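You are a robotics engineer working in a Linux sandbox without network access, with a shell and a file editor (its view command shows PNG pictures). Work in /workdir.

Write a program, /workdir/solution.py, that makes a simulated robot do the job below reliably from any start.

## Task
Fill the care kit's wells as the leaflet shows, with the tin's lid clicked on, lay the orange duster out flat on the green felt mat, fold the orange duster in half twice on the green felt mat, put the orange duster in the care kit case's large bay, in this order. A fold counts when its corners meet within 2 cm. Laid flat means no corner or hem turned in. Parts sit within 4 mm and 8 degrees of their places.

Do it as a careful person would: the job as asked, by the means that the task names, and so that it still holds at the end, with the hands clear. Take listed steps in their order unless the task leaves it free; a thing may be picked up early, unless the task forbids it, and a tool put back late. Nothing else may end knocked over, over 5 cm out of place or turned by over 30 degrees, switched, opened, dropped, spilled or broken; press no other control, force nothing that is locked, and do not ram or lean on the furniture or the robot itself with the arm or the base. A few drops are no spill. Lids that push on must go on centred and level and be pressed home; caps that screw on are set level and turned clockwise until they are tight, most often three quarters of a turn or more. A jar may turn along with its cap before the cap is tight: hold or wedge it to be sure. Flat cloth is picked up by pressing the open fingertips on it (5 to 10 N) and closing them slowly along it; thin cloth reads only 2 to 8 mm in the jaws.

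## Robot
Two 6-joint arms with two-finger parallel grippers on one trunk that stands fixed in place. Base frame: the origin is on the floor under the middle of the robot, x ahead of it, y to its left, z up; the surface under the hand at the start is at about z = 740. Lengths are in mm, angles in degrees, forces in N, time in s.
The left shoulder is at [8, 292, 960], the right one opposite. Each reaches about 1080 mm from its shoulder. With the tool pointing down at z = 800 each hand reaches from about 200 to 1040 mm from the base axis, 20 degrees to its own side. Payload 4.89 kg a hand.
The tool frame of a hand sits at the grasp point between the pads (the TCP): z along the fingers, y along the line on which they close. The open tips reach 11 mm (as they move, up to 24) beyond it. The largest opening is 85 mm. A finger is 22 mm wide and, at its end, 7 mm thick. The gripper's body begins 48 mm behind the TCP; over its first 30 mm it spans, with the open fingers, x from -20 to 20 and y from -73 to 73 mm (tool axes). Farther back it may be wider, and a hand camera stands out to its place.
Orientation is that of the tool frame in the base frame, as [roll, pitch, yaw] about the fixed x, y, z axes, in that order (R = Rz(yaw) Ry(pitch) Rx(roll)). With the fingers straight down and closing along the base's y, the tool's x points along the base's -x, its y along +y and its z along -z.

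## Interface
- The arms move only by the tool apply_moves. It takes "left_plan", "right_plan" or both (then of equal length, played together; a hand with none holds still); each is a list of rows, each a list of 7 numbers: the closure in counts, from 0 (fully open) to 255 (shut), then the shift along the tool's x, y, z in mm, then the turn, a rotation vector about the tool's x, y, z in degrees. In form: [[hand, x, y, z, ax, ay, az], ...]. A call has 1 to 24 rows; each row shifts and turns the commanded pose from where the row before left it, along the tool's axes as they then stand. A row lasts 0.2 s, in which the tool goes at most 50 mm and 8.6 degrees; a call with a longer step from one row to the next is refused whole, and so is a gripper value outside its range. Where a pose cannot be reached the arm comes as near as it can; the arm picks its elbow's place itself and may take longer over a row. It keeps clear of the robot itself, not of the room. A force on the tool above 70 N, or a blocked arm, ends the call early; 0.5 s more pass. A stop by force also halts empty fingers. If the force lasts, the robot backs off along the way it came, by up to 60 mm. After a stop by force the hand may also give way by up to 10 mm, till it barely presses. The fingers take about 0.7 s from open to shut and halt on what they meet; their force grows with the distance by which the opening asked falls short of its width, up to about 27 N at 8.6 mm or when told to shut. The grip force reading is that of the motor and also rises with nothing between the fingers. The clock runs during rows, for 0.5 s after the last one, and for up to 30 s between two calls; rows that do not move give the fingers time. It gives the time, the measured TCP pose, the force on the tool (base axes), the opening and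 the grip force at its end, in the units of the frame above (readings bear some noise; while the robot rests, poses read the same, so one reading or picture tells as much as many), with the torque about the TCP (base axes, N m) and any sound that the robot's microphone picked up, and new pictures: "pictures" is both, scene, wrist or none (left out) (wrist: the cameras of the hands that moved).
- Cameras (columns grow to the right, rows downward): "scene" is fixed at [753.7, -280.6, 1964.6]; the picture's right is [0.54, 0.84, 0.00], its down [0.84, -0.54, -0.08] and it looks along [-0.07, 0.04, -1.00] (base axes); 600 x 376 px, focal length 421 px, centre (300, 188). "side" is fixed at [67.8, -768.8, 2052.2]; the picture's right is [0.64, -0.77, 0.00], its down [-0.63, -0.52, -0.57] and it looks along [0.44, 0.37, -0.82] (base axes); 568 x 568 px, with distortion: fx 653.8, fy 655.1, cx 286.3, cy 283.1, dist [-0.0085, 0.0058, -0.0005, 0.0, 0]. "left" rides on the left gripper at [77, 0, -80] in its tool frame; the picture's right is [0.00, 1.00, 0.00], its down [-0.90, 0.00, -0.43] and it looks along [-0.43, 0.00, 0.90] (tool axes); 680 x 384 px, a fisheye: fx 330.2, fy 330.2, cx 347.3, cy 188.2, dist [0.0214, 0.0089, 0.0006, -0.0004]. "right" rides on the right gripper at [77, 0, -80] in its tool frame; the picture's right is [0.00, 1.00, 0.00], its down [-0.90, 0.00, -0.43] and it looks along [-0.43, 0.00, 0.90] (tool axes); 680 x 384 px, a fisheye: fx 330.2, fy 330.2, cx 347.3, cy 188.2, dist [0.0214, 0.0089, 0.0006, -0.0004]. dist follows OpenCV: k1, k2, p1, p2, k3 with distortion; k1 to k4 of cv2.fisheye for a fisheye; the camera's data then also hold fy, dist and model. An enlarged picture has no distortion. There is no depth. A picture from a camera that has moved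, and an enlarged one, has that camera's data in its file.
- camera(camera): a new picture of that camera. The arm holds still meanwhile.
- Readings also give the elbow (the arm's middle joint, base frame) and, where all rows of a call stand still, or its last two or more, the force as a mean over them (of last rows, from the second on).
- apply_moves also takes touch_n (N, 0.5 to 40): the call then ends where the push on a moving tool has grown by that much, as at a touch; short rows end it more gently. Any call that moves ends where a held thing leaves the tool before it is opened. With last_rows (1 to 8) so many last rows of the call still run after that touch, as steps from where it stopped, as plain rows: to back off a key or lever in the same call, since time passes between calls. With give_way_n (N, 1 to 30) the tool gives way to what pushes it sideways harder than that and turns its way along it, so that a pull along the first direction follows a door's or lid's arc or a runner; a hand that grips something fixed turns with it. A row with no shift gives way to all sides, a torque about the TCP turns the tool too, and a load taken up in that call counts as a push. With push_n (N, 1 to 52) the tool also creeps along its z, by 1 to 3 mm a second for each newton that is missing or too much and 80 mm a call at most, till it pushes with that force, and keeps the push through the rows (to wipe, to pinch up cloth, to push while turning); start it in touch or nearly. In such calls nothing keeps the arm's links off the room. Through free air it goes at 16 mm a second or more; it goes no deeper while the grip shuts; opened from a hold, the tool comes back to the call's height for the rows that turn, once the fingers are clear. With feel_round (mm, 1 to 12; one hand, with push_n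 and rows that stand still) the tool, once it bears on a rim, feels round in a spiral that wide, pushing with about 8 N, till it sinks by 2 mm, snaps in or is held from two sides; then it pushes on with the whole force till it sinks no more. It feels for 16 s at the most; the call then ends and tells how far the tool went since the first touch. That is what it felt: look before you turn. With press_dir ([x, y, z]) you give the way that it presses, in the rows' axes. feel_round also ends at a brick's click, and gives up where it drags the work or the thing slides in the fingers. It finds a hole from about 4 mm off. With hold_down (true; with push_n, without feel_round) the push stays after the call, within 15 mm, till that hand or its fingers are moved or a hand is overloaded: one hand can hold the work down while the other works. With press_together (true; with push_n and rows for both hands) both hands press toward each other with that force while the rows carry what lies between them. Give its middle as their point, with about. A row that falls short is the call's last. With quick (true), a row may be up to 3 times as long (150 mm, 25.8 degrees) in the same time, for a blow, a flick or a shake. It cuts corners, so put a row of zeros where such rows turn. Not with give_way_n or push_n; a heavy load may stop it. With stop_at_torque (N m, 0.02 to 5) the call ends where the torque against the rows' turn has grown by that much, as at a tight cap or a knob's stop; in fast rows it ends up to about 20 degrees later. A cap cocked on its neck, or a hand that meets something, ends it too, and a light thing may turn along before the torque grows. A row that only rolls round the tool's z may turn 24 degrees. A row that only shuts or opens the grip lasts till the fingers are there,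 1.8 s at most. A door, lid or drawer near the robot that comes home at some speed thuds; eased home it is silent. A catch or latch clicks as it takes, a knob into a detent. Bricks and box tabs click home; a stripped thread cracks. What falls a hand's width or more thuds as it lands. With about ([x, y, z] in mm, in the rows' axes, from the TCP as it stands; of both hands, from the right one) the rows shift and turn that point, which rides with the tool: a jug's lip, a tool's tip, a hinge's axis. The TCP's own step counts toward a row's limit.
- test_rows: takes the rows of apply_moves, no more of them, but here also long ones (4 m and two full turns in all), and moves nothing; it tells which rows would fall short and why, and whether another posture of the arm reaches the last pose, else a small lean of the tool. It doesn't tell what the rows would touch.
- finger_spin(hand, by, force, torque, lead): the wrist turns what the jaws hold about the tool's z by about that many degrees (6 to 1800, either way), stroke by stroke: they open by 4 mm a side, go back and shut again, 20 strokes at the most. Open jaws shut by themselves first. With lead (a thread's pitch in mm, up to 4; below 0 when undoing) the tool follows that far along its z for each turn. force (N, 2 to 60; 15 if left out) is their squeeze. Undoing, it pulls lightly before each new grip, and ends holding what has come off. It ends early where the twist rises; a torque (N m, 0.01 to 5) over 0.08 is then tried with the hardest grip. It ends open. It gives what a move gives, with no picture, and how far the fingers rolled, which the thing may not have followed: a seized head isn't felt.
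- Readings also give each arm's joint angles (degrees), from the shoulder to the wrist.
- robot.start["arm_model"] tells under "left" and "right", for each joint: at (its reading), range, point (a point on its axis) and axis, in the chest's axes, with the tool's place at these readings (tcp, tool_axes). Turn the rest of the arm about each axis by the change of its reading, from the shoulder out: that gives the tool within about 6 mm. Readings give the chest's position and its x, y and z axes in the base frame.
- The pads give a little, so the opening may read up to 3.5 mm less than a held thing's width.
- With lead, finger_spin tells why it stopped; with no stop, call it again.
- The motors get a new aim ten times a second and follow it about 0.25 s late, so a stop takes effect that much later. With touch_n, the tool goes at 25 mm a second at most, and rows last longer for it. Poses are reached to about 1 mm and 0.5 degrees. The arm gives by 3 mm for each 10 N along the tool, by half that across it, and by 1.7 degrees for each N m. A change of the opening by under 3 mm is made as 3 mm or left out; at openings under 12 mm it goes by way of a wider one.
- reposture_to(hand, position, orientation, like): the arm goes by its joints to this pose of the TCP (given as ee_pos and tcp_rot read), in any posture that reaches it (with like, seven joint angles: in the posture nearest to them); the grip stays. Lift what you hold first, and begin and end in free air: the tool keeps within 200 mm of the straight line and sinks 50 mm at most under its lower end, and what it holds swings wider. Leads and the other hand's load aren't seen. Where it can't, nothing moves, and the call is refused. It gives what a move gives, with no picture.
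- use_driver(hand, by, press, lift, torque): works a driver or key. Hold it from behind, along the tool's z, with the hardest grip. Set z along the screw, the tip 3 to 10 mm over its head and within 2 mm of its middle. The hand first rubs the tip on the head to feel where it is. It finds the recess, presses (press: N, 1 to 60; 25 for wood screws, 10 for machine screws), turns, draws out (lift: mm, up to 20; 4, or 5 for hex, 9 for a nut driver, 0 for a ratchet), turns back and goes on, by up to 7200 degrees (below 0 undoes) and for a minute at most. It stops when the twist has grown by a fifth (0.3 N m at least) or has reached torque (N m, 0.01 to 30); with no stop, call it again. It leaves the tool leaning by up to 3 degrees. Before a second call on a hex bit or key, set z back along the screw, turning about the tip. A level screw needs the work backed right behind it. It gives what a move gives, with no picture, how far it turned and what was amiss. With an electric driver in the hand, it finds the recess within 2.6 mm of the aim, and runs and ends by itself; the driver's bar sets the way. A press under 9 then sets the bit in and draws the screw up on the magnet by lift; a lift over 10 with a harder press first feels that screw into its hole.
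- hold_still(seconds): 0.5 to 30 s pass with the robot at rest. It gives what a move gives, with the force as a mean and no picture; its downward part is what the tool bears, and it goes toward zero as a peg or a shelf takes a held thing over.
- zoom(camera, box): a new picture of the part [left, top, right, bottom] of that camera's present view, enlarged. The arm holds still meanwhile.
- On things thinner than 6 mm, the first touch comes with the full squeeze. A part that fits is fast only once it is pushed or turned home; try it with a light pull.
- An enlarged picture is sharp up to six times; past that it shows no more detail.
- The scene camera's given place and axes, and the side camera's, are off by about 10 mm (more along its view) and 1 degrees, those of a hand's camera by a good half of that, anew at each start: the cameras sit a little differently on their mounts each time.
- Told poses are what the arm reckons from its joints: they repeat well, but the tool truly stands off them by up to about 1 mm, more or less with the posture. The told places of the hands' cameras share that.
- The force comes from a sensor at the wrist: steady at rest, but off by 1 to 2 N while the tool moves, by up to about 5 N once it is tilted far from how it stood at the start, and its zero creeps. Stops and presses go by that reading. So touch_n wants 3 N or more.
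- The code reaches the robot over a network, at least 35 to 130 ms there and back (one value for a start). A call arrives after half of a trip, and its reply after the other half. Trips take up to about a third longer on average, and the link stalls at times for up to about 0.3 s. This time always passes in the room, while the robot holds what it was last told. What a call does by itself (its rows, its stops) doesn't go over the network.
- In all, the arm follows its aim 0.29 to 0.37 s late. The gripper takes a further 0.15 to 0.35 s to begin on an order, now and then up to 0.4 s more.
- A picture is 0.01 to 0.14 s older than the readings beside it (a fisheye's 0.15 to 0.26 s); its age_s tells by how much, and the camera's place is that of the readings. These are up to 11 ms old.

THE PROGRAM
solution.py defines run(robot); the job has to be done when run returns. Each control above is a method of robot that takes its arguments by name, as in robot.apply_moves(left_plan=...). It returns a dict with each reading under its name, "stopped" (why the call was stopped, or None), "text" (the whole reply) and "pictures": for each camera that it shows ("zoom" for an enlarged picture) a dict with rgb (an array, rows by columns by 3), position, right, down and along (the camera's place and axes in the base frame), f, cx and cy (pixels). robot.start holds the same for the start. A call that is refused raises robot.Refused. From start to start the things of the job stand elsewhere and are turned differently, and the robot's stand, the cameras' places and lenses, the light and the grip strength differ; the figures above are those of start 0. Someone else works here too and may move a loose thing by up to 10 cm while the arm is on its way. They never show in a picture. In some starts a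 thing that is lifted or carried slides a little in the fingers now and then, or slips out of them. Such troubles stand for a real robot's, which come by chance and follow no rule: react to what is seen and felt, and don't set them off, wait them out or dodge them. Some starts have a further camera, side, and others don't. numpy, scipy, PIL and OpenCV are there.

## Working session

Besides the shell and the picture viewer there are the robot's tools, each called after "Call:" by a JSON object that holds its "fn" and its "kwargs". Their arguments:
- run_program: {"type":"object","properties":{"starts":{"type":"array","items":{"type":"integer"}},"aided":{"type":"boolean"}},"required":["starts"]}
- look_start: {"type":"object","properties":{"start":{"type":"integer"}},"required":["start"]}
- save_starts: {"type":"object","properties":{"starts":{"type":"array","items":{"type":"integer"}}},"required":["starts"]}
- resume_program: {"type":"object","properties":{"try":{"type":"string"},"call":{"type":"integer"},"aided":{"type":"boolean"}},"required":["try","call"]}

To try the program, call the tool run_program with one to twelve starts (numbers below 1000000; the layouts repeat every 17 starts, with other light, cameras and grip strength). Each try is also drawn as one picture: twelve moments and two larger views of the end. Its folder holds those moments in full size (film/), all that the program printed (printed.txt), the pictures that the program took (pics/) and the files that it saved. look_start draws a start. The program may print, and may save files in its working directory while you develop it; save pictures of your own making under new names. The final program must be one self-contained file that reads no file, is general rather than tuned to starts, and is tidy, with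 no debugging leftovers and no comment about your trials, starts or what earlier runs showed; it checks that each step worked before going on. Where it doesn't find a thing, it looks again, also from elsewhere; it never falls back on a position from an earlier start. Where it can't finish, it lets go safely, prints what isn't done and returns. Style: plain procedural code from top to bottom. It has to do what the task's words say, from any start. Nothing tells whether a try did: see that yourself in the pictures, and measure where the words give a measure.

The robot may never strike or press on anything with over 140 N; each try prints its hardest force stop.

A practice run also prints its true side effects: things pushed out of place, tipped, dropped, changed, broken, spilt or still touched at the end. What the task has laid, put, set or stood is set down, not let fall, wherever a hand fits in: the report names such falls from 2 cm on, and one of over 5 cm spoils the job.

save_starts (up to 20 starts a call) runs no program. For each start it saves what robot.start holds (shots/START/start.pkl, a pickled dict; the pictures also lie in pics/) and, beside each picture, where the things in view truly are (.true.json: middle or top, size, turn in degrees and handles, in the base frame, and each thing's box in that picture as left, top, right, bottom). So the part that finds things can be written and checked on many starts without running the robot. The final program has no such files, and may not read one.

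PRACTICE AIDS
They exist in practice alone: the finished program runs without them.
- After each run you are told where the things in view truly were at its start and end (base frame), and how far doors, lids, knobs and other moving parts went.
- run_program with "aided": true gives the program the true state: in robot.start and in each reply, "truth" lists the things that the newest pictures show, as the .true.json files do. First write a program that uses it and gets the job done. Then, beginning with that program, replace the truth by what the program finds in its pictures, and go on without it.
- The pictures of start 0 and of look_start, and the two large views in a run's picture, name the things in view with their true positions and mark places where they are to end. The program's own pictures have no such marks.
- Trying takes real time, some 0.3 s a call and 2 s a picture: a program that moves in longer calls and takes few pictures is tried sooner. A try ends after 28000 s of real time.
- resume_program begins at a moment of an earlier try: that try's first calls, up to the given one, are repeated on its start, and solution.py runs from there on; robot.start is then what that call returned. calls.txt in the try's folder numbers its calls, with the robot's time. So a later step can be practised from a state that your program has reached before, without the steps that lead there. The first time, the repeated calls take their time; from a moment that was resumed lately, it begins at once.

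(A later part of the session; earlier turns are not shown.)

View /workdir/pics/a.png

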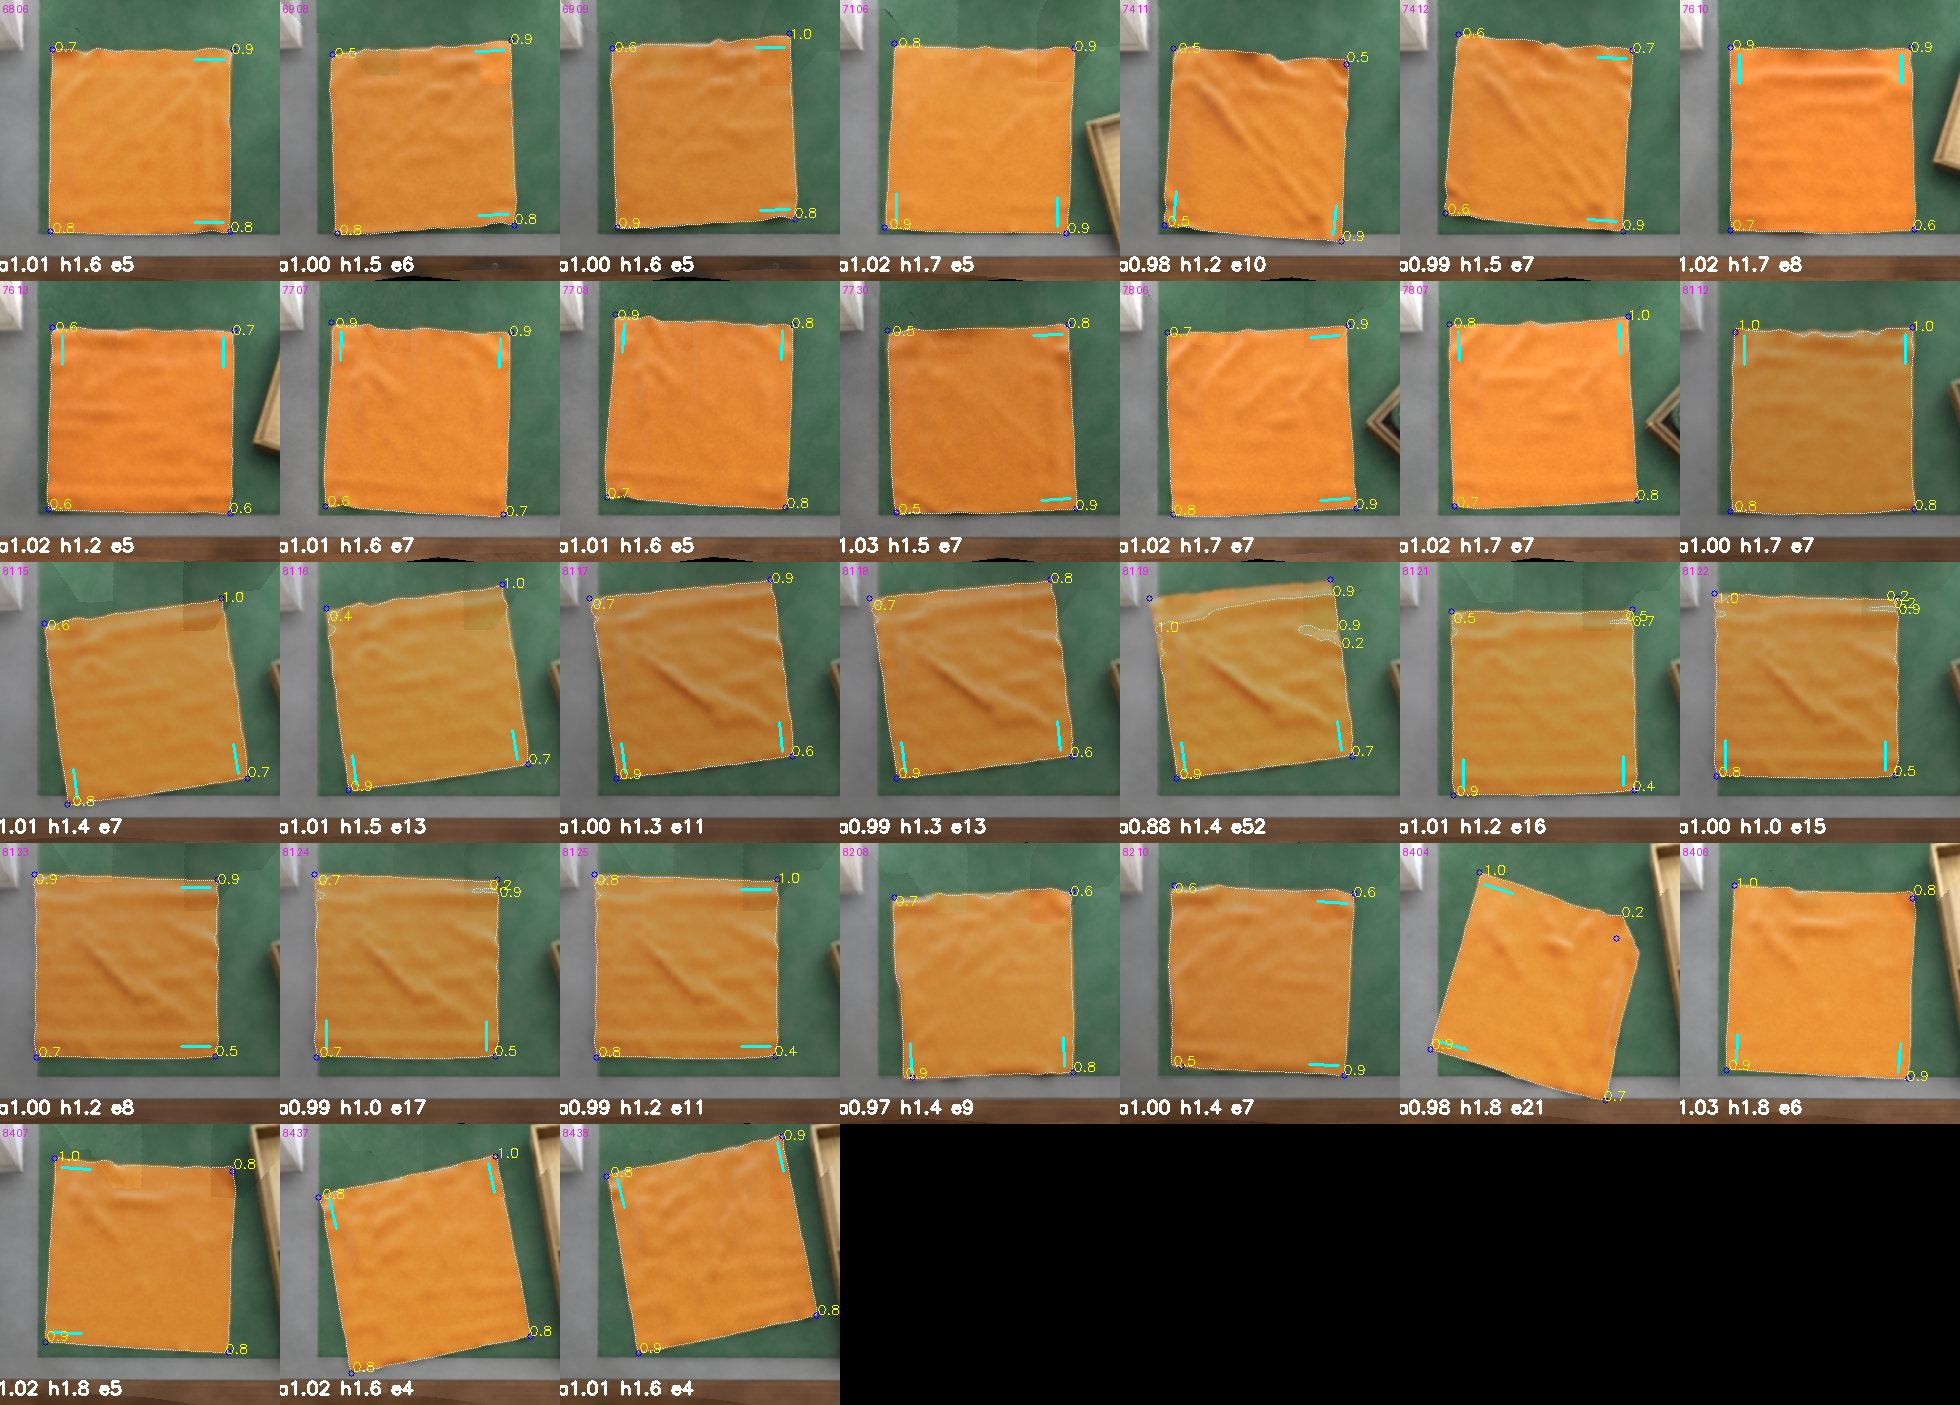

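```bash
cd /workdir/dev; ls -la; wc -l p*.py; cat p1_motion.py p2_camera.py
```

```text
total 380
drwxr-xr-x  5 agent agent  4096 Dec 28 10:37 .
drwxr-xr-x  8 agent agent  4096 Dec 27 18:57 ..
drwxr-xr-x  2 agent agent  4096 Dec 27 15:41 __pycache__
-rw-r--r--  1 agent agent  1310 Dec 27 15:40 basic.py
-rwxr-xr-x  1 agent agent   356 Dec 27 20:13 brief
-rwxr-xr-x  1 agent agent   177 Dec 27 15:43 build.sh
-rw-r--r--  1 agent agent   763 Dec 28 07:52 c1.py
-rw-r--r--  1 agent agent   653 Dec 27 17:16 cal11.pkl
-rw-r--r--  1 agent agent   653 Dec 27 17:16 cal12.pkl
-rw-r--r--  1 agent agent   653 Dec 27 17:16 cal13.pkl
-rw-r--r--  1 agent agent   653 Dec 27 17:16 cal14.pkl
-rw-r--r--  1 agent agent   653 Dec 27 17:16 cal17.pkl
-rw-r--r--  1 agent agent   653 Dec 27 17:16 cal2.pkl
-rw-r--r--  1 agent agent   653 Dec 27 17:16 cal24.pkl
-rw-r--r--  1 agent agent   653 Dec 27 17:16 cal3.pkl
-rw-r--r--  1 agent agent   653 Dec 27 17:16 cal4.pkl
-rw-r--r--  1 agent agent   653 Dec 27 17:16 cal5.pkl
-rw-r--r--  1 agent agent   653 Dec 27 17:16 cal8.pkl
-rw-r--r--  1 agent agent   653 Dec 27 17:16 cal9.pkl
-rw-r--r--  1 agent agent  5465 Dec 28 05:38 dbg.py
-rw-r--r--  1 agent agent  3827 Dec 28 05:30 e1.py
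-rw-r--r--  1 agent agent  1822 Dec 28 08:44 e2.py
-rw-r--r--  1 agent agent   724 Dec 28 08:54 f1.py
-rw-r--r--  1 agent agent  2036 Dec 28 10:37 fl.py
-rwxr-xr-x  1 agent agent   143 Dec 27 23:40 last
-rwxr-xr-x  1 agent agent   104 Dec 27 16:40 lg
-rw-r--r--  1 agent agent  2312 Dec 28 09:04 lint.py
-rw-r--r--  1 agent agent  1922 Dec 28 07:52 mock.py
-rw-r--r--  1 agent agent   705 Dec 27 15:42 mont.py
-rw-r--r--  1 agent agent  1590 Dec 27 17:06 off.py
drwxr-xr-x  8 agent agent  4096 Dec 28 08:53 old
-rw-r--r--  1 agent agent  8099 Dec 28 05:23 p1_motion.py
-rw-r--r--  1 agent agent  5404 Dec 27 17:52 p2_camera.py
-rw-r--r--  1 agent agent  8191 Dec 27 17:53 p3_mat.py
-rw-r--r--  1 agent agent 12155 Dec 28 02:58 p4_parts.py
-rw-r--r--  1 agent agent 21823 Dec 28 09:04 p5_kit.py
-rw-r--r--  1 agent agent 11107 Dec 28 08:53 p6_cloth.py
-rw-r--r--  1 agent agent 16915 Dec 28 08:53 p7_flat.py
-rw-r--r--  1 agent agent  9496 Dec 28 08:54 p8_fold.py
-rw-r--r--  1 agent agent   479 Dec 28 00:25 p9_main.py
-rw-r--r--  1 agent agent   506 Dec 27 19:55 redo.py
-rw-r--r--  1 agent agent   752 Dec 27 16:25 rows.py
-rw-r--r--  1 agent agent   692 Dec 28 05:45 s1.py
-rw-r--r--  1 agent agent  2520 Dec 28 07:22 tr.py
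drwxr-xr-x 23 agent agent  4096 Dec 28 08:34 var
-rw-r--r--  1 agent agent  1428 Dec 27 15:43 x1.py
-rw-r--r--  1 agent agent   527 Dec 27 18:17 x10.py
-rw-r--r--  1 agent agent  1688 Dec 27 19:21 x11.py
-rw-r--r--  1 agent agent  1024 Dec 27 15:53 x2.py
-rw-r--r--  1 agent agent  1154 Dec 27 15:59 x3.py
-rw-r--r--  1 agent agent  1501 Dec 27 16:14 x4.py
-rw-r--r--  1 agent agent   998 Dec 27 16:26 x5.py
-rw-r--r--  1 agent agent  1518 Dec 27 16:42 x6.py
-rw-r--r--  1 agent agent   777 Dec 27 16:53 x7.py
-rw-r--r--  1 agent agent   779 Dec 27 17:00 x8.py
-rw-r--r--  1 agent agent   623 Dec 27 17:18 x9.py
-rw-r--r--  1 agent agent  3921 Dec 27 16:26 xc.py
-rw-r--r--  1 agent agent   784 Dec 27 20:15 y1.py
-rw-r--r--  1 agent agent  1476 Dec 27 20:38 y2.py
-rw-r--r--  1 agent agent  1173 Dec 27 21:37 y3.py
-rw-r--r--  1 agent agent  1587 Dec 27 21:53 y4.py
-rw-r--r--  1 agent agent  1606 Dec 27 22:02 y5.py
-rw-r--r--  1 agent agent  3031 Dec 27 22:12 y6.py
-rw-r--r--  1 agent agent  4266 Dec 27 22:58 y7.py
-rw-r--r--  1 agent agent  3919 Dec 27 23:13 y8.py
-rw-r--r--  1 agent agent  1088 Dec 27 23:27 y9.py
-rw-r--r--  1 agent agent   403 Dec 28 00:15 z1.py
-rw-r--r--  1 agent agent   643 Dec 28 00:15 z2.py
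-rw-r--r--  1 agent agent  2475 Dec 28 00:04 z3.py
-rw-r--r--  1 agent agent   730 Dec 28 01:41 z4.py
-rw-r--r--  1 agent agent  1785 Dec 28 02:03 z5.py
-rw-r--r--  1 agent agent  2012 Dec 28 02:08 z6.py
-rw-r--r--  1 agent agent  1161 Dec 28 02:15 z7.py
-rw-r--r--  1 agent agent   686 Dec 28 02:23 z8.py
-rw-r--r--  1 agent agent   655 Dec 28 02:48 z9.py
  214 p1_motion.py
  119 p2_camera.py
  155 p3_mat.py
  213 p4_parts.py
  500 p5_kit.py
  225 p6_cloth.py
  325 p7_flat.py
  206 p8_fold.py
   14 p9_main.py
 1971 total
import itertools

import cv2
import numpy as np
from scipy import ndimage
from scipy.optimize import least_squares
from scipy.spatial import cKDTree
from scipy.spatial.transform import Rotation

HANDS = ("left", "right")
UP = np.array([0.0, 0.0, 1.0])
ARM_LENGTH, WRIST_ASIDE, WRIST_AHEAD, TOOL_LENGTH = 817.0, 134.0, 100.0, 242.0
W = {}  # what the program knows: the robot, its last reply, the commanded poses, the things found


class Unfinished(Exception):
    """A step that can't be done."""


# ---------------------------------------------------------------- geometry

def vec(*values):
    return np.array(values, float)


def at_height(point, z):
    return vec(point[0], point[1], z)


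def unit(v):
    return v / max(np.linalg.norm(v), 1e-9)


def heading(angle):
    return vec(np.cos(np.radians(angle)), np.sin(np.radians(angle)), 0)


def bearing(v):
    return float(np.degrees(np.arctan2(v[1], v[0])))


def wrap(angle, period=360.0):
    return (angle + period / 2) % period - period / 2


def spin(axis, angle):
    return Rotation.from_rotvec(np.radians(angle) * np.asarray(axis, float)).as_matrix()


def down(yaw, pitch=0.0):
    """Tool axes: fingers down, closing across the heading yaw, tips swung toward it by pitch."""
    return spin(UP, yaw) @ np.diag([-1.0, 1.0, -1.0]) @ spin((0, 1, 0), -pitch)


def angle_between(a, b):
    return float(np.degrees(Rotation.from_matrix(a.T @ b).magnitude()))


# ---------------------------------------------------------------- arms

def other(hand):
    return HANDS[hand == "left"]


def pose(hand):
    reply = W["reply"]
    rot = Rotation.from_euler("xyz", reply[hand + "_tcp_rot"], degrees=True)
    return np.array(reply[hand + "_ee_pos"], float), rot.as_matrix()


def gap(hand):
    return W["reply"][hand + "_finger_gap"]


def force(hand):
    return np.array(W["reply"][hand + "_ft_force"], float)


def joints(hand):
    return np.array(W["reply"][hand + "_joint angles"], float)


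def counts(opening):
    return float(np.interp(opening, [0, 4, 18.5, 32.4, 45.2, 58.4, 72.4, 85], [255, 241, 200, 160, 120, 80, 40, 0]))


def tip_length(opening):
    """How far the fingertips reach beyond the TCP at this opening."""
    return float(np.interp(opening, [18, 32, 45, 58, 72, 85], [24, 23.1, 21.5, 19, 15.2, 10.6]))


def azimuth(hand, wrist):
    """Heading of the arm's plane when its wrist is at this place."""
    out = wrist - W["base"][hand]
    aside = np.degrees(np.arcsin(min(1.0, WRIST_ASIDE / np.hypot(out[0], out[1]))))
    return bearing(out) + (aside if hand == "left" else -aside)


def slack(hand, point, axes):
    """By how many mm the arm could stretch farther than this pose needs."""
    wrist = point - TOOL_LENGTH * axes[:, 2]
    ahead = heading(azimuth(hand, wrist))
    out = wrist - WRIST_AHEAD * unit(np.cross(axes[:, 2], np.cross(UP, ahead))) - W["base"][hand]
    return ARM_LENGTH - np.hypot(out @ ahead, out[2])


def leant(hand, point, axes, spare=14):
    """These tool axes, leant outward as far as the arm needs to get to this point."""
    across = np.cross(heading(azimuth(hand, point)), UP)
    for lean in np.arange(0, 61, 1.0):
        if slack(hand, point, spin(across, lean) @ axes) > spare:
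            break
    return spin(across, lean) @ axes


def reaching(hand, point, yaw, pitch=0.0):
    return leant(hand, point, down(yaw, pitch))


def lean_of(axes):
    return float(np.degrees(np.arccos(np.clip(-axes[2, 2], -1, 1))))


def yaw_and_lean(hand, point, axes):
    """Splits tool axes into a yaw within the wrist's range and a lean (rotation vector)."""
    lean = unit(np.cross(-UP, axes[:, 2])) * lean_of(axes)
    level = Rotation.from_rotvec(-lean, degrees=True).as_matrix() @ axes
    middle = azimuth(hand, point - TOOL_LENGTH * axes[:, 2])
    return middle + wrap(bearing(-level[:, 0]) - middle), lean


def yaw_of(hand):
    return yaw_and_lean(hand, *W["aim"][hand])[0]


def begin(robot):
    W.update(robot=robot, reply=robot.start, mount={}, gain={}, case=np.zeros(4), filled=[], parts={}, clicks=0, tin=0.0, duster=np.zeros((0, 3)))
    W["in the way"], W["duster moves"] = np.zeros((0, 3)), 0
    chest = np.array(robot.start["chest position"], float)
    W["base"] = {hand: chest + robot.start["arm_model"][hand]["point"][0] for hand in HANDS}
    W["aim"] = {hand: pose(hand) for hand in HANDS}
    W["grip"] = {hand: 0.0 if gap(hand) > 30 else 255.0 for hand in HANDS}


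def play(paths, within=6.0, **options):
    """Sends each hand through its list of poses, one row apiece. Returns why it stopped, or None.

    A hand that ends farther than within from its pose has fallen short."""
    while next(iter(paths.values())):
        plans = {}
        for hand, path in paths.items():
            rows = []
            for point, axes in path[:24]:
                was_point, was_axes = W["aim"][hand]
                turn = Rotation.from_matrix(was_axes.T @ axes).as_rotvec(degrees=True)
                rows.append([W["grip"][hand], *(was_axes.T @ (point - was_point)).tolist(), *turn.tolist()])
                W["aim"][hand] = (point, axes)
            plans[hand + "_plan"] = rows
        W["reply"] = W["robot"].apply_moves(**plans, **options)
        stopped, done = W["reply"]["stopped"], 24
        W["clicks"] += any("heard" in line and ("snap" in line or "click" in line) for line in W["reply"]["text"].splitlines())
        for hand, path in paths.items():
            (point, axes), (aim_point, aim_axes) = pose(hand), W["aim"][hand]
            miss, tilt = np.linalg.norm(point - aim_point), angle_between(axes, aim_axes)
            if stopped or "push_n" in options or "give_way_n" in options:
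                W["aim"][hand] = (point, axes)
            elif miss > 6 or tilt > 3:
                note("SHORT", hand, point - W["mat"], point - aim_point, tilt, [l for l in W["reply"]["text"].splitlines() if "short" in l][:3])
                W["aim"][hand], done = (point, axes), 23 if len(path) > 24 else 24
                stopped = "fell short" if miss > within or tilt > min(within / 2, 8) else None
        if stopped:
            return stopped
        paths = {hand: path[done:] for hand, path in paths.items()}
    return None


def glide(ways, step=48.0, turn=8.3, rest=0, **options):
    """Moves the hands together through their waypoints, in rows of at most step mm and turn degrees."""
    paths = {hand: [] for hand in ways}
    last = {hand: W["aim"][hand] for hand in ways}
    for leg in range(len(next(iter(ways.values())))):
        legs, rows = {}, 1
        for hand in ways:
            (p0, r0), (p1, r1) = last[hand], ways[hand][leg]
            (yaw0, lean0), (yaw1, lean1) = yaw_and_lean(hand, p0, r0), yaw_and_lean(hand, p1, r1)
            legs[hand] = (p0, p1 - p0, yaw0, yaw1 - yaw0, lean0, lean1 - lean0)
            swing = np.linalg.norm(lean1 - lean0)
            tilted = np.sin(np.radians(max(np.linalg.norm(lean0), np.linalg.norm(lean1))))
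            swing = np.hypot(swing, abs(yaw1 - yaw0) + swing * tilted)
            rows = max(rows, int(np.ceil(max(np.linalg.norm(p1 - p0) / step, swing / turn))))
            last[hand] = (p1, r1)
        for hand, (point, travel, yaw, roll, lean, swing) in legs.items():
            for share in np.arange(1, rows + 1) / rows:
                leaning = Rotation.from_rotvec(lean + share * swing, degrees=True).as_matrix()
                paths[hand].append((point + share * travel, leaning @ down(yaw + share * roll)))
    return play({hand: paths[hand] + [last[hand]] * rest for hand in ways}, **options)


def move(hand, point, axes=None, **options):
    return glide({hand: [(np.array(point, float), W["aim"][hand][1] if axes is None else axes)]}, **options)


def shift(hand, by, **options):
    return move(hand, W["aim"][hand][0] + by, **options)


def go(hand, point, yaw=None, pitch=0.0, **options):
    return move(hand, point, reaching(hand, point, yaw_of(hand) if yaw is None else yaw, pitch), **options)


def set_jaws(hand, opening, rows=1):
    W["grip"][hand] = counts(opening)
    play({hand: [W["aim"][hand]] * rows})
    return gap(hand)


# ---------------------------------------------------------------- cameras

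CAMERA_PLACE = vec(77, 0, -80)
CAMERA_AXES = np.array([[0, -0.903, -0.43], [1, 0, 0], [0, -0.43, 0.903]])


def take(camera, box=None):
    """A new picture, or an enlarged part of the camera's view."""
    if box is None:
        picture = W["robot"].camera(camera=camera)["pictures"][camera]
    else:
        picture = W["robot"].zoom(camera=camera, box=[int(round(side)) for side in box])["pictures"]["zoom"]
    return dict(picture, camera=camera, gap=gap(camera) if camera in HANDS else None)


def frame(picture, mount=None):
    """The camera's place and axes (as columns), corrected by what is known of its mount."""
    if mount is None:
        mount = W["mount"].get(picture["camera"], np.zeros(6))
    axes = np.column_stack([picture["right"], picture["down"], picture["along"]])
    return picture["position"] + axes @ mount[:3], axes @ Rotation.from_rotvec(mount[3:], degrees=True).as_matrix()


def lens(picture, radius):
    """Distorted radius for a ray's angle off the axis (fisheye) or its tangent (other lenses)."""
    k = picture.get("dist")
    if k is None:
        return radius
    r2 = radius * radius
    if picture["model"] == "fisheye":
        return radius * (1 + r2 * (k[0] + r2 * (k[1] + r2 * (k[2] + r2 * k[3]))))
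    return radius * (1 + r2 * (k[0] + r2 * (k[1] + r2 * k[4])))


def project(picture, points, mount=None):
    """Pixel positions of points given in the base frame."""
    place, axes = frame(picture, mount)
    local = (np.asarray(points, float) - place) @ axes
    across = np.maximum(np.hypot(local[..., 0], local[..., 1]), 1e-9)
    if picture.get("model") == "fisheye":
        radius = np.arctan2(across, local[..., 2])
    else:
        radius = np.minimum(across / np.maximum(local[..., 2], 1e-3), 3.0)
    scale = lens(picture, radius) / across
    return np.stack([picture["cx"] + picture["f"] * scale * local[..., 0],
                     picture["cy"] + picture.get("fy", picture["f"]) * scale * local[..., 1]], -1)


def rays(picture, pixels):
    """The camera's place and the unit directions in which it sees these pixels."""
    place, axes = frame(picture)
    pixels = np.asarray(pixels, float)
    x = (pixels[..., 0] - picture["cx"]) / picture["f"]
    y = (pixels[..., 1] - picture["cy"]) / picture.get("fy", picture["f"])
    seen = np.maximum(np.hypot(x, y), 1e-9)
    radius = seen.copy()
    for _ in range(6):
        radius = radius * seen / lens(picture, radius)
    angle = radius if picture.get("model") == "fisheye" else np.arctan(radius)
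    local = np.stack([np.sin(angle) * x / seen, np.sin(angle) * y / seen, np.cos(angle)], -1)
    return place, local @ axes.T


def on_level(picture, pixels, z):
    place, directions = rays(picture, pixels)
    return place + directions * ((z - place[2]) / np.minimum(directions[..., 2:], -1e-3))


def grid(centre, half, cell):
    """Level points around the centre; rows run along x and columns along y."""
    half = np.broadcast_to(half, 2)
    x, y = (np.arange(-h, h + cell / 2, cell) for h in half)
    return np.stack(np.broadcast_arrays(centre[0] + x[:, None], centre[1] + y[None, :], centre[2]), -1)


def sample(image, pixels):
    """The image's values at any array of pixel positions."""
    flat = pixels.reshape(-1, 2).astype(np.float32)
    table = np.vstack([flat, np.zeros((256 - len(flat) % 256, 2), np.float32)]).reshape(-1, 256, 2)
    values = cv2.remap(image, table, None, cv2.INTER_LINEAR, borderMode=cv2.BORDER_REPLICATE)
    return values.reshape(-1, *image.shape[2:])[:len(flat)].reshape(*pixels.shape[:-1], *image.shape[2:])


def in_view(picture, pixels):
    """Which pixels lie in the picture and clear of the hand's own fingers."""
    rows, columns = picture["rgb"].shape[:2]
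    u, v = pixels[..., 0], pixels[..., 1]
    inside = (u > 2) & (u < columns - 3) & (v > 2) & (v < rows - 3)
    return inside & (sample(fingers(picture), pixels) == 0)


def fingers(picture):
    if "fingers" not in picture:
        plain = picture.get("model") != "fisheye"
        picture["fingers"] = np.zeros(picture["rgb"].shape[:2], np.uint8) if plain else finger_mask(picture)
    return picture["fingers"]


def finger_mask(picture):
    """The part of a hand's picture that its fingers and the lens's rim may cover."""
    rows, columns = picture["rgb"].shape[:2]
    mask = np.zeros((rows, columns), np.uint8)
    place, axes = frame(picture, np.zeros(6))
    tool = axes @ CAMERA_AXES.T
    tcp = place - tool @ CAMERA_PLACE
    inner, tip = picture["gap"] / 2, tip_length(picture["gap"])
    for side in (-1, 1):
        for (y0, y1), (z0, z1), x in (((inner, inner + 8), (tip, tip - 40), 11),
                                      ((inner + 6, inner + 14), (tip - 18, tip - 45), 11),
                                      ((inner + 4, max(inner + 32, 55)), (tip - 44, -70), 19)):
            block = [(a, side * b, c) for a in (-x, x) for b in (y0, y1) for c in (z0, z1)]
            outline = cv2.convexHull(project(picture, tcp + np.array(block) @ tool.T).astype(np.int32))
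            cv2.fillConvexPoly(mask, outline, 255)
    mask[rows - 8:] = 255
    v, u = np.mgrid[:rows, :columns]
    mask[np.hypot(u - picture["cx"], v - picture["cy"]) > 1.08 * picture["f"]] = 255
    return cv2.dilate(mask, np.ones((7, 7) if picture["camera"] in W["mount"] else (41, 41), np.uint8))
```

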